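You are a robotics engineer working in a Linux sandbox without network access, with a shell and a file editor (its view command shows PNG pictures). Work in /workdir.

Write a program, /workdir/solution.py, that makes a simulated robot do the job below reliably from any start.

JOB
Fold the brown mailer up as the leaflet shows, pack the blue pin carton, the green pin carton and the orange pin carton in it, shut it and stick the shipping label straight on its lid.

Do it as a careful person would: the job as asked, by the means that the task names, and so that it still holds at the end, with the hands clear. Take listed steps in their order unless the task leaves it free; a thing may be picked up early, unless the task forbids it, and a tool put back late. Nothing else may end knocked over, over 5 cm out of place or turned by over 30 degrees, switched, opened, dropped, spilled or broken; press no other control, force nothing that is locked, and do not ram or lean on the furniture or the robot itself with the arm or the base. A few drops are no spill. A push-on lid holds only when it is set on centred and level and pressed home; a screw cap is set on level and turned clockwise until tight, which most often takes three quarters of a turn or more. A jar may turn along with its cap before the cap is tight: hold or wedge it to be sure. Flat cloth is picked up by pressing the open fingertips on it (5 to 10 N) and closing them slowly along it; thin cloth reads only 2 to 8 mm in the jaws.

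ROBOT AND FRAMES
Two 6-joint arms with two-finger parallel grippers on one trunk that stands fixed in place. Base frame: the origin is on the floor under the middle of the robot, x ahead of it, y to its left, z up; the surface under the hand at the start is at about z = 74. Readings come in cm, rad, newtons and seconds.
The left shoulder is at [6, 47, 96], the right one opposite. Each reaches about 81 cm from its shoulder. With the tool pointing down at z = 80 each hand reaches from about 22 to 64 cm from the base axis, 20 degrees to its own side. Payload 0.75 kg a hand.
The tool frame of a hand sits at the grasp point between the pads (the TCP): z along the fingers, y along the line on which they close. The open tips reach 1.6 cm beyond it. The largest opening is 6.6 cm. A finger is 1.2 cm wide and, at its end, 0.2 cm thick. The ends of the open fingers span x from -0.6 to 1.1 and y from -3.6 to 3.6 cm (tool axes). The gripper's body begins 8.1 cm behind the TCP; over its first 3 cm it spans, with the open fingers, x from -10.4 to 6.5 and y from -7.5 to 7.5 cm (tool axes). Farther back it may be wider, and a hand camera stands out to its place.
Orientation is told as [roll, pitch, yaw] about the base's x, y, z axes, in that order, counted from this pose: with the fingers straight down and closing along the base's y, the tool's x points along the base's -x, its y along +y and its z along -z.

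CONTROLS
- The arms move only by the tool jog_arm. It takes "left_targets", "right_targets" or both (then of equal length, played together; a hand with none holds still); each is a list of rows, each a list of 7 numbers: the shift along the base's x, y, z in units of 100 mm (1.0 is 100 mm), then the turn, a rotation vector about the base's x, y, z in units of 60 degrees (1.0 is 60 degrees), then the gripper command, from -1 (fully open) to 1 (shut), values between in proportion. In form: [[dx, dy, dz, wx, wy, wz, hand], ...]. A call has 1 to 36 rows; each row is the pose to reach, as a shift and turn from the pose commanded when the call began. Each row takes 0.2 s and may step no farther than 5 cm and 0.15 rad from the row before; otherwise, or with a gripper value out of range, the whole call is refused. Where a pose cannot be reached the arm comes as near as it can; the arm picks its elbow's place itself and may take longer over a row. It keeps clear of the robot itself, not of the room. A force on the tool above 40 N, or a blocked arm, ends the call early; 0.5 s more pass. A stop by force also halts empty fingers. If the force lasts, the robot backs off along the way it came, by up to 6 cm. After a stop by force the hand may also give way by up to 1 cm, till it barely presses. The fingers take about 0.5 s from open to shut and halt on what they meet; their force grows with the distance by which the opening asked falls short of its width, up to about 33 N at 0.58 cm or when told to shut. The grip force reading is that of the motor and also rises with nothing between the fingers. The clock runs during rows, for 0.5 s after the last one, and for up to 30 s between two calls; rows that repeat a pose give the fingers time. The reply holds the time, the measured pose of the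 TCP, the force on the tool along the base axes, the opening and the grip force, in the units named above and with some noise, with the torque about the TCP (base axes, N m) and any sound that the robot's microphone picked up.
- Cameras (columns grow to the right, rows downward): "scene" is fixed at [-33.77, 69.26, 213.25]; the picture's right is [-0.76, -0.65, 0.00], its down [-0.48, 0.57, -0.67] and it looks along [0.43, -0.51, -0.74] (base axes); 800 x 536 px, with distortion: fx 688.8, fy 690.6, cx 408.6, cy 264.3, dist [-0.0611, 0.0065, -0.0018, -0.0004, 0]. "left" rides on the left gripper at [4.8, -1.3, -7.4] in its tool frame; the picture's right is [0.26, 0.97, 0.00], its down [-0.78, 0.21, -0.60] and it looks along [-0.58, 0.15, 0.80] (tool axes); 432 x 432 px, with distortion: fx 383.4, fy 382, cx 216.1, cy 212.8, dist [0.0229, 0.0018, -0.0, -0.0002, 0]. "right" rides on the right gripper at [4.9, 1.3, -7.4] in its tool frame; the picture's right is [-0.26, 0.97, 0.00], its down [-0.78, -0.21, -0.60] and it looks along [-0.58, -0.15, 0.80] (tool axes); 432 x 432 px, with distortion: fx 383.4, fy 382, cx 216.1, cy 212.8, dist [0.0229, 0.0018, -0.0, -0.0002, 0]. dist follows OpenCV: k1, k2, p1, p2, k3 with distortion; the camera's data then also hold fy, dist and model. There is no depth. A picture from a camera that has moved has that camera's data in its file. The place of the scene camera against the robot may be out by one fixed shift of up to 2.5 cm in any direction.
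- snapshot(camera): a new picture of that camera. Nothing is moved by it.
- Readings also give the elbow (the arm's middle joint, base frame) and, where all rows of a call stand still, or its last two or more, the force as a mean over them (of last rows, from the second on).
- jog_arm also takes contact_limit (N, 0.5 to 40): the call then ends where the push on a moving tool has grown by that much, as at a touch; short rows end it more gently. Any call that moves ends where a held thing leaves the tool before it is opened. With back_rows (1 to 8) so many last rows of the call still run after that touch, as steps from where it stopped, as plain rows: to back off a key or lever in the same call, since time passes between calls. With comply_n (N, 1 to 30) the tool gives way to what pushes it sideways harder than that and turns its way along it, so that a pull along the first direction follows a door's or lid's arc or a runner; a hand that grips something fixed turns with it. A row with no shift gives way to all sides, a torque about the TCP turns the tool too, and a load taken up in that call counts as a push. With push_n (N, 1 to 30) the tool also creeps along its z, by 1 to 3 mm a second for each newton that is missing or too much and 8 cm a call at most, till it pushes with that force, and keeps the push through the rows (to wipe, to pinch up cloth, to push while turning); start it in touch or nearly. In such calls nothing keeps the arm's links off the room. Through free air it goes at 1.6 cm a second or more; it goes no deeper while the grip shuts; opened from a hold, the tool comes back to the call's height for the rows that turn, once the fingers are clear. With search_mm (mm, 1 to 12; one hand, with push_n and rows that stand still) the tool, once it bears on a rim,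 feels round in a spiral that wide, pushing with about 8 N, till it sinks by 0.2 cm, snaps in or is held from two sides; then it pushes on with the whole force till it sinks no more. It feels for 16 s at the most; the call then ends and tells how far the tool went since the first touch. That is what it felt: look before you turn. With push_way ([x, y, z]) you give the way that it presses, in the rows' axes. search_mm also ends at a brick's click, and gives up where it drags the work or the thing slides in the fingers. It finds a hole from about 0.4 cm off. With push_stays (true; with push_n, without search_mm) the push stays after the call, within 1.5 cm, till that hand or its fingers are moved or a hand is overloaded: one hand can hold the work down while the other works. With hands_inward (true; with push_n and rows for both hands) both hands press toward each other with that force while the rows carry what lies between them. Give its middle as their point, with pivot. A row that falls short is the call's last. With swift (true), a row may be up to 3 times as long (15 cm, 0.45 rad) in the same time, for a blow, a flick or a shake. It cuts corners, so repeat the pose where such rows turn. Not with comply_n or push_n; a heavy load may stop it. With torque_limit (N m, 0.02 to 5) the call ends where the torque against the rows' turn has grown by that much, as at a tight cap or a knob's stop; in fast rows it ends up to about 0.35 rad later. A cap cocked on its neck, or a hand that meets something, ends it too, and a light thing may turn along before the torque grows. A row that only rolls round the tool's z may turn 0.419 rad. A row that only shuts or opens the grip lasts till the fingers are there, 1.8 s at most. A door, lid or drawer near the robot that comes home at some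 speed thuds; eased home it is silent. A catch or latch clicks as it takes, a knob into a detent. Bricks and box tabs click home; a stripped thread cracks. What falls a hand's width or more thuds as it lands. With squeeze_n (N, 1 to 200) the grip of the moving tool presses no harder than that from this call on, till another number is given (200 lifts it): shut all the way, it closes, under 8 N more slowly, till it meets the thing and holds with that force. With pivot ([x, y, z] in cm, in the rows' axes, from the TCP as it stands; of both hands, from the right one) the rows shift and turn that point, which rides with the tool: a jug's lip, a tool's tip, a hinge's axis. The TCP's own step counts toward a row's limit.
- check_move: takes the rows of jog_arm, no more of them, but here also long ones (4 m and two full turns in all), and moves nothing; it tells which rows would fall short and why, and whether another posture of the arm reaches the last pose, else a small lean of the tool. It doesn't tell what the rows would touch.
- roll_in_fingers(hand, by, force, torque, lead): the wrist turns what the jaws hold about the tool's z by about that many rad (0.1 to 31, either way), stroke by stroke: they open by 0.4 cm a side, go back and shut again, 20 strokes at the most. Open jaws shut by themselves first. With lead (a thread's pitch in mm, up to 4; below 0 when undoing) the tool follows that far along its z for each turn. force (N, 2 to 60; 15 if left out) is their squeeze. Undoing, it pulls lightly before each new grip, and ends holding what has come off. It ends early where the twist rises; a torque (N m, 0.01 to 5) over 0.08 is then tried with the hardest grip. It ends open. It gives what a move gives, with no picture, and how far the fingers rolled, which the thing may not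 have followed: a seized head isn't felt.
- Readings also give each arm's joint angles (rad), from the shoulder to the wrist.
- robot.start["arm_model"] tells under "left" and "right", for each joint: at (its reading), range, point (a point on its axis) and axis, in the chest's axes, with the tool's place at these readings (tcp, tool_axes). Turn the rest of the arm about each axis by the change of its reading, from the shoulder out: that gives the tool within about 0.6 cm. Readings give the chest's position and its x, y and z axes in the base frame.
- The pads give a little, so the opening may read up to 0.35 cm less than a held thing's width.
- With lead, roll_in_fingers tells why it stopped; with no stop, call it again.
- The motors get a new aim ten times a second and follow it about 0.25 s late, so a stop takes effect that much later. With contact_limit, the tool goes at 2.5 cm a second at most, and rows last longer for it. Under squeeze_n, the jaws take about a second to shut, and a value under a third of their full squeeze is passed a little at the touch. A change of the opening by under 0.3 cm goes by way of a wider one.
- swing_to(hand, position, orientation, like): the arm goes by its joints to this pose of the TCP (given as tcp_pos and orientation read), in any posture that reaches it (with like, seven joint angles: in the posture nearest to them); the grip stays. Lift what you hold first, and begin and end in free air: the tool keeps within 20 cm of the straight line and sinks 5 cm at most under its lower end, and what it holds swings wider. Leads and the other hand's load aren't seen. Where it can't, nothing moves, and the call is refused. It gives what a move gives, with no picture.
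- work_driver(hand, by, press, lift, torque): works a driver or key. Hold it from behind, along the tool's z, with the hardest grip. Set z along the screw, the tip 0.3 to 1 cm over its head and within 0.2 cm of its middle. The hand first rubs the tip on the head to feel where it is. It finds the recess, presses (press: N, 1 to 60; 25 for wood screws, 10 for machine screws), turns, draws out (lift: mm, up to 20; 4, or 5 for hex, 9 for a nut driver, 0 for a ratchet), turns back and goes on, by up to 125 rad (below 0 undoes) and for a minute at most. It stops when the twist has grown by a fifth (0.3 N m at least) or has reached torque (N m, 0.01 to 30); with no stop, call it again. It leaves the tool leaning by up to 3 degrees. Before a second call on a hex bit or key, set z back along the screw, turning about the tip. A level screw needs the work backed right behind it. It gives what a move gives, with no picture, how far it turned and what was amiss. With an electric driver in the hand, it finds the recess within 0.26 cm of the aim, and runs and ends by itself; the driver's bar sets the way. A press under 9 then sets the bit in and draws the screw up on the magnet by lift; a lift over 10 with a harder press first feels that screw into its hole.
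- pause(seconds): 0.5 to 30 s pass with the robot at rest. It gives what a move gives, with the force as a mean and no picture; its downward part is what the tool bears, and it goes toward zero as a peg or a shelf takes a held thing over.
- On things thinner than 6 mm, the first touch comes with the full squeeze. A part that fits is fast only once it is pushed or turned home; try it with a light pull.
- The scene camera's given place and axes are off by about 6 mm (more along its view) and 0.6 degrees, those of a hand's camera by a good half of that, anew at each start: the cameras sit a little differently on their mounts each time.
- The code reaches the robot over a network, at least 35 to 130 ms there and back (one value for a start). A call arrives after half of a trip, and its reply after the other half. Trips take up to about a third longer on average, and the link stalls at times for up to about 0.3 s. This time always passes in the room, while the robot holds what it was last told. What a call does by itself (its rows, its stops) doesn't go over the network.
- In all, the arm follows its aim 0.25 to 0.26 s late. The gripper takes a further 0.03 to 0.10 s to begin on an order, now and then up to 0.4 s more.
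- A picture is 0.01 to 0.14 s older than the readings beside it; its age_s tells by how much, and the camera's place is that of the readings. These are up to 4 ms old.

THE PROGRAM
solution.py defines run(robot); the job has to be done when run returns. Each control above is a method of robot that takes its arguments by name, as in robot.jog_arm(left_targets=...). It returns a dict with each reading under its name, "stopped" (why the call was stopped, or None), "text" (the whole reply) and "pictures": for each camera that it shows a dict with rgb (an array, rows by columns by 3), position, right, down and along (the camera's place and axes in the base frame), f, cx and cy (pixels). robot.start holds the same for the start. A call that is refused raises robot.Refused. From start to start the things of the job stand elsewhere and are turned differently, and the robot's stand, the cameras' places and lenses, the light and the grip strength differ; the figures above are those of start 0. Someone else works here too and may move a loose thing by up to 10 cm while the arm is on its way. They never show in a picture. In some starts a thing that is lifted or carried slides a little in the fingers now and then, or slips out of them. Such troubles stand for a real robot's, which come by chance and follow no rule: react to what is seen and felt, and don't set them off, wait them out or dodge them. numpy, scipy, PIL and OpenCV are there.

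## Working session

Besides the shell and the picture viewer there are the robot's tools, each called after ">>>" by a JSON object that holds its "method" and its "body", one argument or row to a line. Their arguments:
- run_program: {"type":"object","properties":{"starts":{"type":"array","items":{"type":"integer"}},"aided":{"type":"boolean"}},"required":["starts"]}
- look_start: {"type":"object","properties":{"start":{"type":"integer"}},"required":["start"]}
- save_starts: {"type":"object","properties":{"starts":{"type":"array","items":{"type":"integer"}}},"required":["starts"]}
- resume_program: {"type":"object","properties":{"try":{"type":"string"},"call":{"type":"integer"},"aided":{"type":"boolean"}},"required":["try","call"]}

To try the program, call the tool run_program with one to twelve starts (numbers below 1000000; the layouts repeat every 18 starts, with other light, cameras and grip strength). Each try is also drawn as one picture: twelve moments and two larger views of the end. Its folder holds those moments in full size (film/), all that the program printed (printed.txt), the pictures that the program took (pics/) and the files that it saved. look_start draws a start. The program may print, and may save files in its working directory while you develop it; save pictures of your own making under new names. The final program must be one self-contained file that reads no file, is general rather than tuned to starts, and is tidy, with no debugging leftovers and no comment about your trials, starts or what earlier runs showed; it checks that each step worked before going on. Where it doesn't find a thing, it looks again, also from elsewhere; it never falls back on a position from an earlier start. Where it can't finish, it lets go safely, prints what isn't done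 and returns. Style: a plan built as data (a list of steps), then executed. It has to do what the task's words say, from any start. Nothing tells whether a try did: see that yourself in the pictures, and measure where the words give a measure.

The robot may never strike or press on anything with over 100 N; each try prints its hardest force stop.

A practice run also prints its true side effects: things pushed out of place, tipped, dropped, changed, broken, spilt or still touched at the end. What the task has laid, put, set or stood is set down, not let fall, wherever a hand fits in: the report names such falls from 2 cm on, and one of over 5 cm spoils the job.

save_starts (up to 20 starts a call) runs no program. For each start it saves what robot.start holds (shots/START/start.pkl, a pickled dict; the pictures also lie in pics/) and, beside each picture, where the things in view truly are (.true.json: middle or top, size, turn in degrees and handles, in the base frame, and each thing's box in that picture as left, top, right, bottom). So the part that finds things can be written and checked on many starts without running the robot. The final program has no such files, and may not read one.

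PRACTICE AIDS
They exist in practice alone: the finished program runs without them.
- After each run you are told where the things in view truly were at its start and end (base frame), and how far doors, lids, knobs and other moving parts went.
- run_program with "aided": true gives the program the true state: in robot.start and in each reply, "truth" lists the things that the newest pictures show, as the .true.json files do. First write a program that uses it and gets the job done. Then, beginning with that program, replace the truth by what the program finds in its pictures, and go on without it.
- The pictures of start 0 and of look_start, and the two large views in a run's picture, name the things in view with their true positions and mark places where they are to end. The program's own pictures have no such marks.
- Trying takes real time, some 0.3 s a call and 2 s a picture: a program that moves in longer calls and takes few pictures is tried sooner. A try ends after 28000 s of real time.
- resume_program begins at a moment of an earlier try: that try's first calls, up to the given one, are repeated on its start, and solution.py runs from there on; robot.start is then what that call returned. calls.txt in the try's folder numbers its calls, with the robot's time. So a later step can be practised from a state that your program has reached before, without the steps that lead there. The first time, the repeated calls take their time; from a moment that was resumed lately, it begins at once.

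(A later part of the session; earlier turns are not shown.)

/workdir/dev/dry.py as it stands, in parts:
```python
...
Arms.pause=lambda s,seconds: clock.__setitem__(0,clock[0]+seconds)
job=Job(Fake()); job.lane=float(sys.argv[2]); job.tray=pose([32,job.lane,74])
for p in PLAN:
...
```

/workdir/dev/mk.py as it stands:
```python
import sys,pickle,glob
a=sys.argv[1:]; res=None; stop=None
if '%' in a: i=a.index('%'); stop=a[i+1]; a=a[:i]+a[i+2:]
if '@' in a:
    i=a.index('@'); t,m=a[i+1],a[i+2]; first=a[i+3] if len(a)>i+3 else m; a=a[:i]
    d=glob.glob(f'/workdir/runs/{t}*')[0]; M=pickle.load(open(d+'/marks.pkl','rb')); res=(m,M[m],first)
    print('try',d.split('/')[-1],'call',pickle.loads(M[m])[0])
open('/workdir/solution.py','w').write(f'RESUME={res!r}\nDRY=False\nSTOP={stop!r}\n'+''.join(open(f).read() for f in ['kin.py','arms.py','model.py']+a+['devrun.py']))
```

```bash
cd /workdir/dev; sed -i 's/job.tray=pose(\[32,job.lane,74\])/job.tray=pose([33,job.lane,74])/' dry.py
python3 dry.py fold1.py 3 2>&1 | head -16; python3 mk.py fold1.py % bend_front @ 013 lift_tuck lift_lid
```

```text
== park () 0 # 0
== place_blank () 0 # 0
== lift_lid () 9 # 6
  #8 line 49 press n=3: [r sing 0.3 @2]
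  #9 line 51 press n=2: [r sing 0.3 @1]
  #19 line 59 let_go n=8: [r sing 0.3 @0]
== raise_back () 28 # 19
  #25 line 157 raise_back n=4: [l tuck 0.0 finger@3]
== push_back () 53 # 30
== lift_front () 63 # 36
  #38 line 49 press n=3: [r back 0.7 cam@2]
  #39 line 51 press n=2: [r back 0.6 cam@1]
  #49 line 187 lift_front n=7: [r back 0.6 cam@0]
== bend_front () 82 # 49
== fold_ears ('left',) 100 # 57
  #59 line 229 fold_ears n=3: [l left back ear 0.6 finger@2]
try 013_start7 call 24
```

>>> {"method": "resume_program", "body": {
  "try": "013_start7",
  "call": 24,
  "aided": true
}}

```text
start 7: the program ran to its end; ended at 70 s after 21 calls; force stops 0; side effects: mailer right side is still touched; picture: runs/014_start7/film.png
truly, at the start (base frame, cm): brown mailer middle [34.5, -1.0, 74.1], turned -88.0 degrees; blue pin carton middle [51.0, 28.6, 74.8], turned -180.0 degrees; brown mailer inside top [34.9, -1.0, 74.3], turned -88.0 degrees; green pin carton middle [52.8, 21.8, 74.8], turned -9.0 degrees; orange pin carton middle [55.2, 35.8, 74.8], turned -17.0 degrees; shipping label middle [43.1, -52.7, 81.5], turned -108.0 degrees; brown mailer right outer wall middle [35.1, -15.5, 74.1], turned to -0.0 degrees (shut 90.0, open 0.0); brown mailer left inner wall middle [33.7, 21.4, 74.1], turned to 0.0 degrees (shut 90.0, open 0.0); brown mailer right front ear middle [25.8, -14.4, 74.1], turned to -0.0 degrees (shut 90.0, open 0.0); brown mailer left wall top middle [33.8, 17.5, 74.1], turned to 0.0 degrees (shut 90.0, open 0.0); brown mailer right wall top middle [35.2, -19.5, 74.1], turned to 0.0 degrees (shut 90.0, open 0.0); brown mailer front wall middle [25.2, -1.4, 74.1], turned to -0.0 degrees (shut 90.0, open 0.0);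 brown mailer right back ear middle [44.2, -13.7, 74.1], turned to 0.0 degrees (shut 90.0, open 0.0); brown mailer left outer wall middle [34.0, 13.5, 74.1], turned to -0.0 degrees (shut 90.0, open 0.0); brown mailer back wall middle [43.8, -0.7, 74.1], turned to -0.0 degrees (shut 90.0, open 0.0); brown mailer left back ear middle [43.2, 12.3, 74.1], turned to 0.0 degrees (shut 90.0, open 0.0)
truly, at the end (base frame, cm): brown mailer middle [30.9, 2.4, 74.2], turned -89.0 degrees; blue pin carton middle [34.3, 48.1, 74.8], turned -90.0 degrees; brown mailer inside top [31.3, 2.4, 74.3], turned -89.0 degrees; green pin carton middle [26.4, 47.9, 74.8], turned 90.0 degrees; orange pin carton middle [42.4, 48.6, 74.8], turned -91.0 degrees; shipping label middle [43.1, -52.7, 81.5], turned -108.0 degrees; brown mailer right wall top middle [31.1, -16.1, 74.1], turned to 0.6 degrees (shut 90.0, open 0.0); brown mailer right outer wall middle [31.0, -12.1, 74.1], turned to -0.1 degrees (shut 90.0, open 0.0); brown mailer right inner wall middle [31.1, -20.0, 74.2], turned to -0.0 degrees (shut 90.0, open 0.0); brown mailer right front ear middle [21.9, -10.7, 74.2], turned to 0.0 degrees (shut 90.0, open 0.0); brown mailer left lid wing middle [49.1, 15.0, 74.2], turned to 0.0 degrees (shut 90.0, open 0.0); brown mailer right back ear middle [40.2, -10.5, 74.2], turned to 0.0 degrees (shut 90.0, open 0.0); brown mailer tuck flap middle [58.1, 2.7, 74.2], turned to 0.5 degrees (shut 90.0, open 0.0); brown mailer lid middle [49.3, 2.6, 74.2], turned to -1.2 degrees (shut 90.0, open 0.0); brown mailer left back ear middle [39.9, 15.5, 74.2], turned to 0.0 degrees (shut 90.0, open 0.0); brown mailer right lid wing middle [49.4, -9.8, 74.2], turned to -0.1 degrees (shut 90.0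, open 0.0)
truly, parts that move: brown mailer right outer wall turns from 90 (shut) to 0 (open) degrees: -0 at the start, -0.1 to -0 on the way, -0.1 at the end; brown mailer left inner wall turns from 90 (shut) to 0 (open) degrees: 0 at the start, 0 to 0 on the way, 0 at the end; brown mailer right front ear turns from 90 (shut) to 0 (open) degrees: -0 at the start, -0 to -0 on the way, 0 at the end; brown mailer left wall top turns from 90 (shut) to 0 (open) degrees: 0 at the start, 0 to 0.3 on the way, 0.3 at the end; brown mailer right wall top turns from 90 (shut) to 0 (open) degrees: 0 at the start, 0 to 0.6 on the way, 0.6 at the end; brown mailer front wall turns from 90 (shut) to 0 (open) degrees: -0 at the start, -0 to 0.1 on the way, 0.1 at the end; brown mailer right back ear turns from 90 (shut) to 0 (open) degrees: 0 at the start, 0 to 0 on the way, 0 at the end; brown mailer left outer wall turns from 90 (shut) to 0 (open) degrees: -0 at the start, -0 to 0.1 on the way, 0 at the end
```

```bash
cd /workdir; cat $(ls -d runs/* | tail -1)/out.txt
```

```text
== lift_lid call 24 t 43.5
[28] press r: e[ 0.03 -0.01 -0.02] F[-0. -2. 23.] w0.0 | [30.9, 2.4, 74.1] y1 t0 
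[32] land [0.   0.   0.01] l: e[-0.19  0.23  0.02] F[-8.  6. 15.] w2.77 | [30.9, 2.4, 74.1] y1 t0 
[34] load [0.36 0.21 0.01] l: e[-0.23  0.07  0.03] F[-4. 12. 10.] w3.04 | [30.9, 2.4, 74.1] y1 t0 
[35] begun l: e[-0.03  0.11 -0.78] F[12.  2. -2.] w3.13 | [30.9, 2.4, 74.1] y1 t0 back=7 lid=5 Lw=3
[36] up l: e[-2.06 -1.98 -1.26] F[ 4. -3. -1.] w2.96 | [30.9, 2.4, 74.1] y1 t0 
[37] off l: e[ 0.22  0.03 -0.87] F[ 0.  0. -2.] w2.96 | [30.9, 2.4, 74.1] y1 t0 
[39] look | [30.9, 2.4, 74.1] y1 t0 
== raise_back call 39 t 63.5
[45] press r: e[-0.01 -0.01 -0.04] F[ 2.  1. 16.] w5.06 | [30.9, 2.4, 74.2] y1 t0 
Traceback (most recent call last):
  File "solution.py", line 666, in run
    p[0](job,*p[1:])
    ~~~~^^^^^^^^^^^^
  File "solution.py", line 445, in raise_back
    arms.go(left=[finger(start, 2.5, 12), finger(start, 2.5)])
    ~~~~~~~^^^^^^^^^^^^^^^^^^^^^^^^^^^^^^^^^^^^^^^^^^^^^^^^^^^
  File "solution.py", line 204, in go
    commands = {h: self.commands(h, rows[h] + rows[h][-1:] * hold, h in paths) for h in HANDS}
                   ~~~~~~~~~~~~~^^^^^^^^^^^^^^^^^^^^^^^^^^^^^^^^^^^^^^^^^^^^^^
  File "solution.py", line 223, in commands
    q = joints(hand, T)
  File "solution.py", line 126, in joints
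    raise Trouble(f'the {hand} hand cannot reach {T[:3, 3].round(1)}')
<run_path>.Trouble: the left hand cannot reach [58.1 16.2 72.9]
```

```bash
cd /workdir/dev; ls -la . ../runs; cat kin.py model.py
```

```text
.:
total 164
drwxr-xr-x 2 agent agent  4096 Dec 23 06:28 .
drwxr-xr-x 7 agent agent  4096 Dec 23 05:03 ..
-rw-r--r-- 1 agent agent  6978 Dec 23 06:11 arms.py
-rw-r--r-- 1 agent agent   972 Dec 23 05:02 cam0.py
-rw-r--r-- 1 agent agent   235 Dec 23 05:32 chk.py
-rw-r--r-- 1 agent agent  4248 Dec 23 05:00 core0.py
-rw-r--r-- 1 agent agent  6517 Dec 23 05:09 core1.py
-rw-r--r-- 1 agent agent  7267 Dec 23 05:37 core2.py
-rw-r--r-- 1 agent agent  3203 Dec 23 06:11 devrun.py
-rw-r--r-- 1 agent agent  4101 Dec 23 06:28 dry.py
-rw-r--r-- 1 agent agent  3402 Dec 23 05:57 dz.py
-rw-r--r-- 1 agent agent  1947 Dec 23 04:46 e1.py
-rw-r--r-- 1 agent agent   483 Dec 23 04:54 e2.py
-rw-r--r-- 1 agent agent   886 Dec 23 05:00 e3.py
-rw-r--r-- 1 agent agent  1847 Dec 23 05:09 e4.py
-rw-r--r-- 1 agent agent  1979 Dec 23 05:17 e5.py
-rw-r--r-- 1 agent agent  1131 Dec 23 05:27 e6.py
-rw-r--r-- 1 agent agent   673 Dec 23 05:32 e7.py
-rw-r--r-- 1 agent agent  1212 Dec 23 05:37 e8.py
-rw-r--r-- 1 agent agent 14169 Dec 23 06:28 fold1.py
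-rw-r--r-- 1 agent agent  1151 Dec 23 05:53 grid.py
-rw-r--r-- 1 agent agent  2352 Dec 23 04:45 kin.py
-rw-r--r-- 1 agent agent  1434 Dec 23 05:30 kp.py
-rw-r--r-- 1 agent agent  1771 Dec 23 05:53 lay.py
-rw-r--r-- 1 agent agent   546 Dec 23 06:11 mk.py
-rw-r--r-- 1 agent agent  2071 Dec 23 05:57 model.py
-rw-r--r-- 1 agent agent  3563 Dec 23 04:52 outline.py
-rw-r--r-- 1 agent agent  1793 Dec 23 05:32 p1.py
-rw-r--r-- 1 agent agent  1202 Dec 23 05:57 s1.py
-rw-r--r-- 1 agent agent  1902 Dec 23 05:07 sag.py
-rw-r--r-- 1 agent agent   906 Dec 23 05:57 t1.py
-rw-r--r-- 1 agent agent   959 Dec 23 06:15 t2.py
-rw-r--r-- 1 agent agent   616 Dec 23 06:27 tab.py

../runs:
total 64
drwxr-xr-x 16 agent agent 4096 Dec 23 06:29 .
drwxr-xr-x  7 agent agent 4096 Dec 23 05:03 ..
drwxr-xr-x  4 agent agent 4096 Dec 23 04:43 002_start7
drwxr-xr-x  4 agent agent 4096 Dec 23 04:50 003_start7
drwxr-xr-x  4 agent agent 4096 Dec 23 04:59 004_start3
drwxr-xr-x  4 agent agent 4096 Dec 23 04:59 004_start7
drwxr-xr-x  4 agent agent 4096 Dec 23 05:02 005_start7
drwxr-xr-x  4 agent agent 4096 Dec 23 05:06 006_start7
drwxr-xr-x  4 agent agent 4096 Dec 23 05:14 007_start7
drwxr-xr-x  4 agent agent 4096 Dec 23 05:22 008_start7
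drwxr-xr-x  4 agent agent 4096 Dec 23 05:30 009_start7
drwxr-xr-x  4 agent agent 4096 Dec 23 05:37 010_start7
drwxr-xr-x  4 agent agent 4096 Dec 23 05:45 011_start7
drwxr-xr-x  4 agent agent 4096 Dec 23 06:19 012_start7
drwxr-xr-x  4 agent agent 4096 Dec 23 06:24 013_start7
drwxr-xr-x  4 agent agent 4096 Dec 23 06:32 014_start7
import numpy as np
import cv2
from scipy.spatial.transform import Rotation as Rot

HANDS = ('left', 'right')
SIDE = {'left': 1.0, 'right': -1.0}
DOWN = np.diag([-1.0, 1.0, -1.0])
LINK_TO_TOOL = np.array([[0.0, 0, 1], [0, 1, 0], [-1, 0, 0]])
Q_LOW = np.array([-3.054, -1.815, 0.035, -3.054, -1.832, -3.054])
Q_HIGH = np.array([3.054, 1.221, 3.106, 3.054, 2.199, 3.054])
UPPER, BEND, FORE, WRIST = np.hypot(6, 30), np.arctan2(6, 30), 30.0, 19.97


def rx(a):
    c, s = np.cos(a), np.sin(a)
    return np.array([[1, 0, 0], [0, c, -s], [0, s, c]])


def ry(a):
    c, s = np.cos(a), np.sin(a)
    return np.array([[c, 0, s], [0, 1, 0], [-s, 0, c]])


def rz(a):
    c, s = np.cos(a), np.sin(a)
    return np.array([[c, -s, 0], [s, c, 0], [0, 0, 1]])


def turn(w):
    return cv2.Rodrigues(np.asarray(w, float))[0]


def rotvec(R):
    return Rot.from_matrix(R).as_rotvec()


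def unit(v):
    v = np.asarray(v, float)
    return v / np.linalg.norm(v)


def pose(p, R=np.eye(3)):
    T = np.eye(4)
    T[:3, :3], T[:3, 3] = R, p
    return T


def inv(T):
    return pose(-T[:3, :3].T @ T[:3, 3], T[:3, :3].T)


def apply(T, pts):
    return np.asarray(pts, float) @ T[:3, :3].T + T[:3, 3]


def from_rpy(o):
    return rz(o[2]) @ ry(o[1]) @ rx(o[0]) @ DOWN


def forward(hand, q, links=False):
    s = -SIDE[hand]
    shoulder = np.array([6.0, -47.0 * s, 96.0])
    A = rz(s * q[0])
    elbow = shoulder + A @ ry(q[1] + BEND) @ [0, 0, UPPER]
    B = A @ ry(q[1] + q[2] - np.pi / 2)
    wrist = elbow + B[:, 0] * FORE
    R = B @ rx(s * q[3]) @ ry(q[4]) @ rx(s * q[5]) @ LINK_TO_TOOL
    T = pose(wrist + R[:, 2] * WRIST, R)
    return (T, shoulder, elbow, wrist) if links else T


def inverse(hand, T):
    s = -SIDE[hand]
    d = T[:3, 3] - T[:3, 2] * WRIST - [6.0, -47.0 * s, 96.0]
    az, r, n = np.arctan2(d[1], d[0]), np.hypot(d[0], d[1]), np.linalg.norm(d)
    c = (UPPER ** 2 + n * n - FORE ** 2) / (2 * UPPER * n)
    if abs(c) > 1:
        return None
    up = np.arctan2(r, d[2]) - np.arccos(c)
    fore = np.arctan2(UPPER * np.cos(up) - d[2], r - UPPER * np.sin(up))
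    W = (rz(az) @ ry(fore)).T @ T[:3, :3] @ LINK_TO_TOOL.T
    return np.array([s * az, up - BEND, fore + np.pi / 2 - up + BEND,
                     s * np.arctan2(W[1, 0], -W[2, 0]), np.arccos(np.clip(W[0, 0], -1, 1)),
                     s * np.arctan2(W[0, 1], W[0, 2])])


def mirrored(half):
    return half + [(u, -v) for u, v in half[::-1]]


def mailer_panels():
    """Name -> (parent, point on the crease, crease axis, outline) in the flat blank: u toward the lid, v to the left."""
    panels = {
        'base': (None, (0, 0), (0, 1), mirrored([(-5.65, 10.82), (5.65, 10.82)])),
        'front': ('base', (-5.65, 0), (0, 1), mirrored([(-12.95, 10.52), (-5.65, 10.52)])),
        'back': ('base', (5.65, 0), (0, -1), mirrored([(5.65, 10.52), (12.96, 10.52)])),
        'lid': ('back', (12.96, 0), (0, -1), mirrored([(12.96, 9.65), (23.88, 9.65)])),
        'tuck': ('lid', (23.88, 0), (0, -1), mirrored([(23.88, 9.17), (28.2, 9.17), (29.3, 8.88), (30.1, 8.07), (30.4, 6.97)]))}
    ear = [(5.98, 10.49), (5.98, 15.35), (6.35, 15.73), (11.15, 15.73), (12.55, 13.4), (12.75, 10.49)]
    wing = [(13.25, 9.7), (13.5, 11.2), (14.1, 12.6), (15.0, 13.85), (16.3, 15.0), (17.8, 16.05), (20.95, 16.05), (23.1, 9.7)]
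    for hand, s in SIDE.items():
        for name, parent, v0, outline in (
                ('front ear', 'front', 10.49, [(-u, v) for u, v in ear[::-1]]), ('back ear', 'back', 10.49, ear), ('wing', 'lid', 9.7, wing),
                ('outer', 'base', 10.82, [(-5.82, 10.82), (-5.82, 18.13), (5.82, 18.13), (5.82, 10.82)]),
                ('top', hand + ' outer', 18.13, [(-5.4, 18.13), (-5.4, 18.82), (5.4, 18.82), (5.4, 18.13)]),
                ('inner', hand + ' top', 18.82, [(-5.37, 18.82), (-5.12, 25.97), (5.12, 25.97), (5.37, 18.82)])):
            panels[hand + ' ' + name] = (parent, (0, s * v0), (s, 0), [(u, s * v) for u, v in outline][::int(s)])
    return panels


PANELS = mailer_panels()
CARD = 0.3


def panel_frames(folds):
    """For each panel, the motion from the flat blank to its place when the creases stand at these angles (degrees)."""
    frames = {}
    for name, (parent, point, axis, _) in PANELS.items():
        R, p = turn(np.radians(folds.get(name, 0.0)) * np.r_[axis, 0.0]), np.r_[point, CARD / 2]
        frames[name] = frames.get(parent, np.eye(4)) @ pose(p - R @ p, R)
    return frames
```

```bash
cd /workdir/dev; cat arms.py devrun.py mk.py
```

```text
UP, ZERO = np.array([0, 0, 1.0]), np.zeros(3)
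STIFFNESS = np.array([75.0, 265, 227, 70, 108, 15])
PLAY = np.radians([0.3, 0.55, 0.4, 0.17, 0.1, 0.33])
TIP = np.array([0.5, 0, 1.6])


class Trouble(Exception):
    """A step cannot go on as planned."""


def jacobian(hand, q):
    T, J = forward(hand, q), np.zeros((6, 6))
    for j in range(6):
        U = forward(hand, q + 1e-5 * np.eye(6)[j])
        spin = U[:3, :3] @ T[:3, :3].T
        J[:, j] = np.r_[(U[:3, 3] - T[:3, 3]) / 100, spin[2, 1], spin[0, 2], spin[1, 0]] / 1e-5
    return J


def sag(hand, q, J):
    """How far each soft joint has to be aimed beyond q to bear the arm's own weight."""
    T, shoulder, elbow, wrist = forward(hand, q, True)
    centre = T[:3, 3] - T[:3, 2] * 10
    torque = np.array([np.cross(centre - o, 7 * UP) @ J[3:, j] for j, o in enumerate([shoulder, shoulder, elbow] + [wrist] * 3)])
    torque *= [1, 1, 1.4, 1.1, 0.75, 1]
    torque[1] += np.cross(elbow - shoulder, 5.5 * UP) @ J[3:, 1]
    return torque / 100 / [55, 265, 250, 65, 130, 15]


def reachable(hand, T):
    q = inverse(hand, T)
    return q is not None and (q > Q_LOW).all() and (q < Q_HIGH).all()


def joints(hand, T):
    if not reachable(hand, T):
        raise Trouble(f'the {hand} hand cannot reach {T[:3, 3].round(1)}')
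    return inverse(hand, T)


def between(A, B, t):
    return pose(A[:3, 3] + t * (B[:3, 3] - A[:3, 3]), turn(t * rotvec(B[:3, :3] @ A[:3, :3].T)) @ A[:3, :3])


def gap(A, B):
    return np.linalg.norm(A[:3, 3] - B[:3, 3]), np.linalg.norm(rotvec(B[:3, :3] @ A[:3, :3].T))


def tool(along, closing):
    z = unit(along)
    y = unit(np.asarray(closing, float) - z * np.dot(closing, z))
    return np.c_[np.cross(y, z), y, z]


def tip(point, R, spot=TIP):
    """The tool pose with orientation R that brings this spot of the fingers to the point."""
    return pose(np.asarray(point, float) - R @ spot, R)


def shifted(T, by):
    return pose(T[:3, 3] + by, T[:3, :3])


def way(pose=None, push=None, width=None):
    """A waypoint: tool pose, force to exert there and opening of the jaws; None keeps what was."""
    return pose, push, width


class Arms:
    """Drives both soft arms along waypoints, making up for sag, joint friction and the forces they are to exert."""

    def __init__(self, robot):
        self.robot = robot
        self.offset = {h: np.zeros(6) for h in HANDS}
        self.bias = {h: np.zeros(6) for h in HANDS}
        self.read(robot.start)
        self.aim = {h: self.at(h) for h in HANDS}
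        self.push = {h: ZERO for h in HANDS}
        self.width = {h: min(self.opening(h), 6.6) for h in HANDS}
        self.command = {h: pose(forward(h, q + sag(h, q, jacobian(h, q)))[:3, 3], DOWN) for h, q in self.q.items()}

    def read(self, reply):
        self.reply = reply
        self.raw = {h: pose(reply[h + '_tcp_pos'], from_rpy(reply[h + '_orientation'])) for h in HANDS}
        self.q = {h: inverse(h, self.raw[h]) for h in HANDS}

    def at(self, hand):
        return forward(hand, self.q[hand] + self.offset[hand])

    def opening(self, hand):
        return self.reply[hand + '_grip_width']

    def force(self, hand):
        return np.array(self.reply[hand + '_ft_force'])

    def pause(self, seconds):
        self.read(self.robot.pause(seconds=seconds))

    def go(self, step=3.5, angle=0.12, hold=0, free=False, **paths):
        """Plays the hands' waypoints together, at most step cm and angle rad a row; free moves go swiftly by the joints."""
        if free:
            step, angle = 6.0, 0.24
        paths = {h: [way(w) if isinstance(w, np.ndarray) else w for w in (p if isinstance(p, list) else [p])] for h, p in paths.items()}
        now = {h: (self.aim[h], self.push[h], self.width[h]) for h in HANDS}
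        rows = {h: [] for h in HANDS}
        for i in range(max(map(len, paths.values()))):
            goal = {h: tuple(a if b is None else np.asarray(b, float) for a, b in zip(now[h], (paths.get(h, [])[i:] or [way()])[0])) for h in HANDS}
            track = {h: self.track(h, now[h][0], goal[h][0], free) for h in HANDS}
            pace = [np.max([gap(track[h](t), track[h](t + 0.25)) for t in (0, 0.25, 0.5, 0.75)], 0) * 4 / [step, angle] for h in HANDS]
            count = int(max(np.max(pace), *(np.linalg.norm(goal[h][1] - now[h][1]) / 6 for h in HANDS)) - 1e-6) + 1
            for h in HANDS:
                (_, f0, w0), (_, f1, w1) = now[h], goal[h]
                rows[h] += [(track[h](t), f0 + t * (f1 - f0), w0 + t * (w1 - w0)) for t in np.arange(1, count + 1) / count]
            now = goal
        commands = {h: self.commands(h, rows[h] + rows[h][-1:] * hold, h in paths) for h in HANDS}
        for h in HANDS:
            self.aim[h], self.push[h], self.width[h] = now[h]
        for first in range(0, len(commands['left']), 36):
            self.send({h: commands[h][first:first + 36] for h in HANDS}, free)

    @staticmethod
    def track(hand, A, B, by_joints):
        if not by_joints:
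            return lambda t: between(A, B, t)
        qa, qb = joints(hand, A), joints(hand, B)

        def at(t):
            return pose(A[:3, 3] + t * (B[:3, 3] - A[:3, 3]), forward(hand, qa + t * (qb - qa))[:3, :3])
        return at

    def commands(self, hand, rows, moving):
        last_q, last_push, play, out = self.q[hand] + self.offset[hand], self.push[hand], np.zeros(6), []
        for T, push, width in rows:
            q = joints(hand, T)
            J = jacobian(hand, q)
            if moving:
                play = np.clip(play + 3 * (q - last_q) + J[:3].T @ (push - last_push) / STIFFNESS, -PLAY, PLAY)
            last_q, last_push = q, push
            lead = play + sag(hand, q, J) + self.bias[hand] + J[:3].T @ push / STIFFNESS
            out.append((forward(hand, q - self.offset[hand] + lead), float(np.clip(1 - width / 3.3, -1, 1))))
        return out

    def send(self, commands, swift):
        targets = {}
        for h, rows in commands.items():
            start = self.command[h]
            targets[h + '_targets'] = [[*map(float, (T[:3, 3] - start[:3, 3]) / 10), *map(float, rotvec(T[:3, :3] @ start[:3, :3].T) / np.radians(60)), grip]
                                       for T, grip in rows]
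        self.read(self.robot.jog_arm(**targets, swift=swift))
        self.command = {h: rows[-1][0] for h, rows in commands.items()}
        if self.reply['stopped']:
            for h in HANDS:
                self.command[h], self.aim[h], self.push[h] = self.raw[h], self.at(h), ZERO
            raise Trouble(f'the arms were stopped: {self.reply["stopped"]}')

    def settle(self, *hands, within=0.25):
        """Corrects what is left between aim and reading while the hands hang free."""
        off = [h for h in hands if gap(self.at(h), self.aim[h])[0] > within]
        for h in off:
            self.bias[h] = self.bias[h] + 0.6 * (inverse(h, self.aim[h]) - self.offset[h] - self.q[h])
        if off:
            self.go(**{h: self.aim[h] for h in off})


import pickle, builtins, copy
np.set_printoptions(precision=2,suppress=True,linewidth=200)
if not DRY:
    _out=open('out.txt','w')
    def print(*a,**k): builtins.print(*a,file=_out,flush=True,**k)
OFF={'right':np.radians([-1.2,0.5,-1.0,3.2,-0.7,1.2]),'left':np.radians([0,-0.6,1.2,0,-1.0,-1.0])}
SHORT={'front wall':'front','back wall':'back','lid':'lid','tuck flap':'tuck'}
for _s in HANDS:
    for _n,_k in(('outer wall','outer'),('wall top','top'),('inner wall','inner'),('front ear','front ear'),('back ear','back ear'),('lid wing','wing')): SHORT[_s+' '+_n]=_s+' '+_k
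class Tap:
    def __init__(s,robot): s.r=robot; s.start=robot.start; s.Refused=robot.Refused; s.log=[('start',None,robot.start)]; s.truth={t['name']:t for t in robot.start.get('truth',[])}; s.base=0; s.fresh=set()
    def __getattr__(s,n):
        def f(**k):
            r=getattr(s.r,n)(**k); s.log.append((n,k,r)); s.truth.update({t['name']:t for t in r.get('truth',[])}); s.fresh={t['name'] for t in r.get('truth',[])}
            extra=[l for l in r['text'].split('\n') if l.strip() and not l.startswith(('left_','right_','chest','clock','left joints','right joints','stops so'))]
            if extra and n!='snapshot': print('   !',s.base+len(s.log)-1,extra)
            return r
        return f
def true_folds(job): t=job.arms.robot.truth; return {k:t['brown mailer '+n]['now'] for n,k in SHORT.items() if 'brown mailer '+n in t}
def true_pose(job): m=job.arms.robot.truth['brown mailer']; return pose([m['centre'][0],m['centre'][1],74.0],rz(np.radians(m['yaw']+90)))
def S(job,tag='',*hands):
    if DRY: return
    a=job.arms; R=a.robot; m=R.truth.get('brown mailer'); ab=lambda k:k if ' ' not in k else k[0].upper()+''.join(w[0] for w in k.split()[1:])
    o=f'[{R.base+len(R.log)-1}] {tag}'
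    for h in hands: o+=f' {h[0]}: e{a.at(h)[:3,3]-a.aim[h][:3,3]} F{a.force(h).round(0)} w{a.opening(h)}'
    if m: o+=f" | {m['centre']} y{m['yaw']+90:.0f} t{m['tilt']:.0f} "+' '.join(f"{ab(k)}={v:.0f}" for k,v in true_folds(job).items() if abs(v)>1.5)
    print(o)
def run(robot):
    tap=Tap(robot); job=Job(tap); a=job.arms; marks={}
    if USE_OFF: a.offset=dict(OFF); a.aim={h:a.at(h) for h in HANDS}
    if RESUME:
        tap.base,da,dj,tr=pickle.loads(RESUME[1]); a.__dict__.update(da); job.__dict__.update(dj); tap.truth={**tr,**tap.truth}
    def mark(n):
        marks[n]=pickle.dumps((tap.base+len(tap.log)-1,{k:v for k,v in a.__dict__.items() if k not in('robot','reply','raw','q')},{k:v for k,v in job.__dict__.items() if k not in NOSAVE},tap.truth))
        pickle.dump(marks,open('marks.pkl','wb')); print('==',n,'call',tap.base+len(tap.log)-1,'t',a.reply['clock'])
    try:
        names=['_'.join([p[0].__name__]+[str(x).replace(' ','') for x in p[1:]]) for p in PLAN]
        names=[n+('' if n not in names[:i] else str(names[:i].count(n)+1)) for i,n in enumerate(names)]
        for n,p in list(zip(names,PLAN))[names.index(RESUME[2]) if RESUME else 0:]:
            mark(n)
            if n==STOP: break
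            p[0](job,*p[1:])
        else: mark('end')
    except Exception:
        import traceback; print(traceback.format_exc()[-900:])
    finally: pickle.dump(tap.log,open('log.pkl','wb'))
import sys,pickle,glob
a=sys.argv[1:]; res=None; stop=None
if '%' in a: i=a.index('%'); stop=a[i+1]; a=a[:i]+a[i+2:]
if '@' in a:
    i=a.index('@'); t,m=a[i+1],a[i+2]; first=a[i+3] if len(a)>i+3 else m; a=a[:i]
    d=glob.glob(f'/workdir/runs/{t}*')[0]; M=pickle.load(open(d+'/marks.pkl','rb')); res=(m,M[m],first)
    print('try',d.split('/')[-1],'call',pickle.loads(M[m])[0])
open('/workdir/solution.py','w').write(f'RESUME={res!r}\nDRY=False\nSTOP={stop!r}\n'+''.join(open(f).read() for f in ['kin.py','arms.py','model.py']+a+['devrun.py']))
```

```bash
cd /workdir/dev; cat fold1.py
```

```text
TABLE = 74.0
U, V = np.array([1.0, 0, 0]), np.array([0, 1.0, 0])
OTHER = {'left': 'right', 'right': 'left'}
USE_OFF = True
NOSAVE = ('arms',)


def cos(a):
    return np.cos(np.radians(a))


def sin(a):
    return np.sin(np.radians(a))


def leaning(azimuth, lean):
    """The pointing direction of a tool whose wrist leans by so many degrees toward this azimuth."""
    return -np.array([cos(azimuth) * sin(lean), sin(azimuth) * sin(lean), cos(lean)])


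class Job:
    def __init__(self, robot):
        self.arms = Arms(robot)
        self.tray, self.folds, self.lane = None, {}, 3.0

    def look(self):
        if not DRY:
            self.arms.robot.snapshot(camera='scene')
            self.tray, self.folds = true_pose(self), true_folds(self)
            S(self, 'look')

    def aimed(self, point, along, closing, spot=TIP):
        return self.tray @ tip(point, tool(along, closing), spot)

    def toward(self, vector):
        return self.tray[:3, :3] @ vector


def stand_by(job, hand):
    s = SIDE[hand]
    return job.aimed([-5, s * 24, 14], leaning(s * 100, 15), V)


def press(job, force, width=0.0, rise=6.0, **poses):
    arms = job.arms
    arms.go(free=True, **{h: way(shifted(T, rise * UP), ZERO, width) for h, T in poses.items()})
    arms.go(step=2, **{h: shifted(T, 0.6 * UP) for h, T in poses.items()})
    arms.settle(*poses)
    arms.go(step=0.4, **{h: way(T, -6 * UP) for h, T in poses.items()})
    arms.go(**{h: way(arms.at(h), -force * UP) for h in poses})
    S(job, 'press', *poses)


def let_go(job, *hands, rise=11.0):
    arms = job.arms
    if hands:
        arms.go(**{h: [way(None, ZERO), shifted(arms.aim[h], rise * UP)] for h in hands})


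def wall_hold(job, hand):
    s = SIDE[hand]
    return job.aimed([0.5, s * 17.3, CARD], leaning(s * 90, 45), s * U, np.array([1.0, 0, 1.6]))


def base_hold(job, hand):
    s = SIDE[hand]
    return job.aimed([-1.0, s * 6.0, CARD], leaning(s * 115, 5), -V)


def slide(job, goal, hands, carried=()):
    arms, start = job.arms, job.tray
    paths = {}
    for h in hands + carried:
        grip = inv(start) @ arms.aim[h]
        poses = [between(start, goal, t) @ grip for t in np.linspace(0, 1, 5)]
        down = arms.push[h] * UP
        paths[h] = [way(B, down + 0.4 * abs(down[2]) * unit(B[:3, 3] - A[:3, 3])) for A, B in zip(poses, poses[1:])] + [way(None, down)]
    arms.go(step=1.5, angle=0.06, **paths)
    job.tray = goal
    S(job, 'slid', *hands)


def place_blank(job):
    job.look()
    press(job, 10, 4.0, **{h: job.aimed([0, s * 13.5, CARD], leaning(s * 90, 20), s * U, np.array([1.0, 0, 1.6])) for h, s in SIDE.items()})
    slide(job, pose([32, job.lane, TABLE]), HANDS)
    let_go(job, *HANDS)
    job.look()


def lift_edge(job, hand, name, hinge, out, radius, angle, orient, spot, width=0.0, inward=None, load=11.0):
    """Raises a flap that lies flat: the fingertip presses against its edge and carries it round the crease by friction."""
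    arms, holder = job.arms, OTHER[hand]
    hinge, out = np.asarray(hinge, float), np.asarray(out, float)
    axis = np.cross(out, UP)
    inward = -out if inward is None else inward
    slip = np.zeros(3)

    def finger(a, back=0.0, up=0.0):
        spin = turn(axis * np.radians(a))
        return job.tray @ tip(hinge + slip + 0.1 * UP + spin @ (radius * out - 0.1 * UP - back * inward) + up * UP, orient(a), spot)

    def astray():
        return apply(inv(job.tray) @ arms.at(hand), spot) - apply(inv(job.tray) @ finger(0), spot)

    arms.go(free=True, **{hand: way(finger(0, 1.0, 6), ZERO, width)})
    arms.go(step=2, **{hand: finger(0, 1.0, 0.6)})
    arms.settle(hand, within=0.2)
    arms.go(step=0.4, **{hand: way(finger(0, 1.0), -7 * UP)})
    slip += astray() * UP
    S(job, f'land {slip}', hand)
    down, thrust = arms.push[holder] * UP, load * job.toward(inward)
    arms.go(step=0.3, **{hand: way(finger(0), thrust - 5 * UP), holder: way(None, down - 0.6 * thrust)})
    slip += inward * (astray() @ inward)
    arms.go(**{hand: way(finger(0), thrust - 1.5 * UP)})
    slip += inward * (astray() @ inward)
    S(job, f'load {slip}', hand)
    path, counter = [], []
    for a in np.linspace(0, angle, int(angle / 6) + 1)[1:]:
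        push = job.toward(turn(axis * np.radians(a)) @ (load * inward + 2 * UP))
        path.append(way(finger(a), push))
        counter.append(way(None, down - 0.6 * thrust * max(cos(a), 0)))
    job.moving = [name] + ['lid'] * (name == 'back')
    arms.go(step=1, **{hand: path[:2], holder: counter[:2]})
    S(job, 'begun', hand)
    arms.go(step=1, **{hand: path[2:], holder: counter[2:]})
    job.folds[name] = angle
    S(job, 'up', hand)
    arms.go(step=1.5, **{hand: [way(None, ZERO), finger(angle, 1.5, 1.5), finger(angle, 1.5, 5)], holder: way(None, down)})
    job.folds[name] = angle / 2
    job.moving = []
    S(job, 'off', hand)


def lift_lid(job):
    press(job, 20, right=job.aimed([2.5, -1.0, CARD], leaning(-110, 33), [-1, 0.4, 0], np.array([1.0, 0, 1.6])))
    normal = np.array([cos(19), sin(19), 0])

    def orient(a):
        return turn(np.cross(UP, normal) * np.radians(8)) @ tool(leaning(109, 22), normal)
    job.moving = ['lid', 'back']
    lift_edge(job, 'left', 'back', [5.65, 11.6, 0], U, 16.8, 45, orient, np.array([1.0, 1.5, 1.6]), width=3.0, inward=-np.array([cos(30), sin(30), 0]), load=8)
    let_go(job, 'right')
    job.look()


def raise_back(job):
    arms = job.arms

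    def finger(a, off=0.8, v=6.8):
        return job.aimed([5.65 + 21.8 * cos(a) + off * sin(a), v, 0.15 + 21.8 * sin(a) - off * cos(a)], leaning(90, 72), U)
    start = job.folds['back']
    arms.go(free=True, left=way(shifted(finger(start, 2.5, 14), 5 * UP), ZERO, 0.0), right=shifted(wall_hold(job, 'right'), 8 * UP))
    press(job, 14, 5.0, right=wall_hold(job, 'right'))
    arms.go(left=[finger(start, 2.5, 12), finger(start, 2.5)])
    job.moving = ['tuck', 'lid', 'back']
    for stage in (np.linspace(start, 90, 7), np.linspace(100, 140, 5)):
        arms.go(step=3, left=[finger(a) for a in stage])
        job.folds['back'] = stage[-1]
        S(job, 'raising', 'left', 'right')
    arms.pause(4)
    arms.go(left=[finger(a) for a in range(130, 69, -10)])
    job.folds['back'] = 83
    job.moving = []
    S(job, 'back', 'left', 'right')
    arms.go(left=finger(70, v=21))
    arms.go(free=True, left=stand_by(job, 'left'))
    job.look()


def push_back(job):
    press(job, 12, 5.0, left=wall_hold(job, 'left'))
    slide(job, pose([43, job.lane, TABLE]), HANDS)
    let_go(job, *HANDS)
    job.look()


def lift_front(job):
    press(job, 18, right=job.aimed([-1.2, -2.2, CARD], leaning(-88, 41), -V - 0.4 * U, np.array([0.5, 0.2, 1.6])))

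    def orient(a):
        return ry(-np.radians(8 + 0.15 * min(a, 90))) @ tool(leaning(90, 19), U)
    lift_edge(job, 'left', 'front', [-5.65, 2.8, 0], -U, 7.3, 90, orient, np.array([1.0, -1.5, 1.6]), width=3.0)
    arms = job.arms
    arms.go(right=[way(None, ZERO), shifted(arms.aim['right'], job.toward([0, -8, 8]))])
    job.look()


def bend_front(job):
    arms = job.arms
    press(job, 16, 5.0, right=wall_hold(job, 'right'))

    def finger(a, r=5.5, off=0.45):
        return job.aimed([-5.65 - r * cos(a) - off * sin(a), -5.0, 0.15 + r * sin(a) - off * cos(a)], [0.36, -0.25, -1], U)
    start = job.folds['front']
    arms.go(free=True, left=way(shifted(finger(start, 7.5, 2), 6 * UP), ZERO, 0.0))
    job.moving = ['front']
    arms.go(step=2, left=[finger(start, 7.5, 2), finger(start, 5.5, 1.5)])
    arms.go(step=1.2, left=[finger(a) for a in np.linspace(start, 140, 9)])
    job.folds['front'] = 140
    S(job, 'over', 'left', 'right')
    arms.pause(4)
    arms.go(step=1.5, left=[finger(a) for a in (120, 100, 80)] + [finger(75, 5.5, 1.5), shifted(finger(75, 5.5, 1.5), 6 * UP)])
    job.folds['front'] = 83
    job.moving = []
    job.look()


def ear_finger(job, hand, wall, a, up=0.0):
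    s, w = SIDE[hand], 1 if wall == 'back' else -1
    frame = panel_frames(job.folds)[wall]
    point = apply(frame, [w * (5.65 + 4.6), s * (10.49 + 4.0 * cos(a) + 0.6 * sin(a)), 0.15 + 4.0 * sin(a) - 0.6 * cos(a)]) + up * UP
    if wall == 'front':
        return job.aimed(point, leaning(s * 90, 20), s * U)
    azimuth, lean, roll = (np.interp(a, (10, 50, 95, 150), k) for k in ((95, 105, 150, 182), (48, 36, 24, 31), (-15, -30, -45, -40)))
    along = leaning(s * azimuth, lean)
    return job.aimed(point, along, turn(along * np.radians(s * roll)) @ np.cross(UP, along))


def fold_ears(job, hand):
    arms, s = job.arms, SIDE[hand]
    for wall in ('back', 'front'):
        name = f'{hand} {wall} ear'
        start = ear_finger(job, hand, wall, -15)
        outside = shifted(start, job.toward([0, s * 4, 2.5]))
        arms.go(free=True, **{hand: [way(shifted(outside, job.toward([-3, s * 3, 4])), ZERO, 0.0), outside]})
        arms.go(step=2, **{hand: start})
        job.moving = [name]
        arms.go(step=1.3, **{hand: [ear_finger(job, hand, wall, a) for a in np.linspace(5, 165, 9)]})
        job.folds[name] = 160
        S(job, name, hand)
        arms.pause(2)
        arms.go(step=1.5, **{hand: [ear_finger(job, hand, wall, 130), ear_finger(job, hand, wall, 100, 1)]})
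        job.folds[name] = 88
        job.moving = []
        arms.go(**{hand: shifted(arms.aim[hand], job.toward([0, s * 6, 5]))})
        S(job, 'off', hand)
    job.look()


def hold_base(job, hand):
    arms = job.arms
    let_go(job, *[h for h in HANDS if arms.push[h].any()])
    arms.go(free=True, **{h: stand_by(job, h) for h in HANDS})
    arms.go(free=True, **{hand: way(shifted(base_hold(job, hand), job.toward([-5, SIDE[hand] * 14, 13])), ZERO, 0.0)})
    press(job, 18, rise=11, **{hand: base_hold(job, hand)})


def roll_side(job, hand):
    arms, s, holder = job.arms, SIDE[hand], OTHER[hand]

    def orient(a):
        return rx(-s * np.radians(7 + 0.1 * min(a, 90))) @ tool(leaning(180, 0.1 * a), V)
    arms.go(free=True, **{hand: stand_by(job, hand)})
    lift_edge(job, hand, hand + ' inner', [-0.5, s * 18.6, 0], s * V, 7.37, 100, orient, np.array([0.5, s * 2.0, 1.6]), width=4.0)
    job.look()

    def finger(outer, inner, r, tilt, width=0.0, off=0.4):
        flap = outer + inner
        point = [-1.5, s * (10.82 + 7.75 * cos(outer) + r * cos(flap) + off * sin(flap)), 0.15 + 7.75 * sin(outer) + r * sin(flap) - off * cos(flap)]
        R = rx(-s * np.radians(tilt)) @ tool(leaning(180, min(4 + 0.5 * outer, 22)), V)
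        return way(job.tray @ tip(point, R, TIP - [0, s * width / 2, 0]), None, width)
    start = job.folds[hand + ' inner'] + job.folds.get(hand + ' top', 0)
    job.moving = [hand + ' inner', hand + ' outer', hand + ' top']
    arms.go(step=2.5, **{hand: [finger(0, start, 11, 22, off=2), finger(0, start, 7.5, 22, off=2), finger(0, start, 4.5, 22, off=1.5)]})
    for stage in ([finger(0, 80, 4.5, 20), finger(15, 85, 4.6, 16), finger(30, 85, 4.6, 12)], [finger(a, 85, 4.8, 8) for a in (45, 60, 75, 90)]):
        arms.go(step=1.2, **{hand: stage})
        S(job, 'outer', hand)
    job.folds.update({hand + ' outer': 90, hand + ' inner': 85})
    arms.go(step=1.2, **{hand: [finger(90, 85, 5, 0, 0.0), finger(90, 85, 5.2, 0, 3.3), finger(90, 85, 5.2, 0, 6.6)]})
    S(job, 'opened', hand)

    def jaws(z, width, v):
        return way(job.aimed([-1.5, s * v, z], leaning(180, 22), V), None, width)
    arms.go(**{holder: [way(None, ZERO), shifted(arms.aim[holder], 4 * UP), shifted(arms.aim[holder], job.toward([0, -s * 2, 9]))]})
    arms.go(free=True, **{holder: shifted(arms.aim[holder], job.toward([-4, -s * 10, 2]))})
    arms.go(step=1.2, **{hand: jaws(3.5, 6.6, 8.7)})
    job.folds[hand + ' inner'] = 135
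    S(job, 'down', hand)
    arms.go(step=0.4, hold=3, **{hand: jaws(3.0, 0.0, 10.47)})
    job.folds.update({hand + ' top': 90, hand + ' inner': 90})
    S(job, 'squeezed', hand)
    arms.go(hold=1, **{hand: jaws(3.0, 3.0, 10.47)})
    arms.go(**{hand: jaws(11, 3.0, 10.47)})
    job.moving = []
    job.look()


def carton_grip(centre, yaw, hand='left'):
    for lean in range(0, 41, 5):
        best = []
        for flip in (0, 180):
            long = np.array([cos(yaw + flip), sin(yaw + flip), 0])
            home = np.sign(long @ (np.array([6, 47, 0]) - centre))
            T = tip([centre[0], centre[1], TABLE + 0.45], tool(-UP - np.tan(np.radians(lean)) * home * long, np.cross(UP, long)))
            if reachable(hand, T) and reachable(hand, shifted(T, 8 * UP + 1.5 * unit(T[:3, 3] - [6, 47, 96]))):
                best.append((abs(inverse(hand, T)[5]), flip, T))
        if best:
            return min(best)[2]


def park(job):
    arms = job.arms
    job.look()
    if DRY:
        return
    for x in (42, 34, 26):
        for attempt in range(3):
            job.look()
            things = sorted((t for n, t in arms.robot.truth.items() if n.endswith('carton') and t['centre'][1] < 42), key=lambda t: -t['centre'][1])
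            if not things:
                return
            t = things[0]
            c = np.array(t['centre'])
            grip = carton_grip(c, t['yaw'])
            arms.go(free=True, left=way(shifted(grip, 5 * UP), ZERO, 5.5))
            arms.go(step=2, left=[grip, way(None, None, 0.0)], hold=3)
            S(job, t['name'], 'left')
            held = inv(pose(c, rz(np.radians(t['yaw'])))) @ grip
            spots = [pose([x, 48, c[2] + 0.15], rz(np.radians(a))) @ held for a in (90, -90)]
            spot = min((T for T in spots if reachable('left', T)), key=lambda T: abs(inverse('left', T)[5] - inverse('left', grip)[5]))
            try:
                arms.go(left=[shifted(grip, 2.8 * UP), shifted(spot, 2.8 * UP), shifted(spot, UP), spot], hold=1)
            except Trouble:
                arms.go(left=way(shifted(arms.aim['left'], 6 * UP), None, 5.5))
                arms.go(free=True, left=pose([35, 45, 90], DOWN))
                continue
            arms.go(left=[way(None, None, 5.0), way(), shifted(spot, 6 * UP)])
            break


PLAN = [(park,), (place_blank,), (lift_lid,), (raise_back,), (push_back,), (lift_front,), (bend_front,), (fold_ears, 'left'), (hold_base, 'left'), (fold_ears, 'right'), (roll_side, 'right'), (hold_base, 'right'), (roll_side, 'left')]
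```

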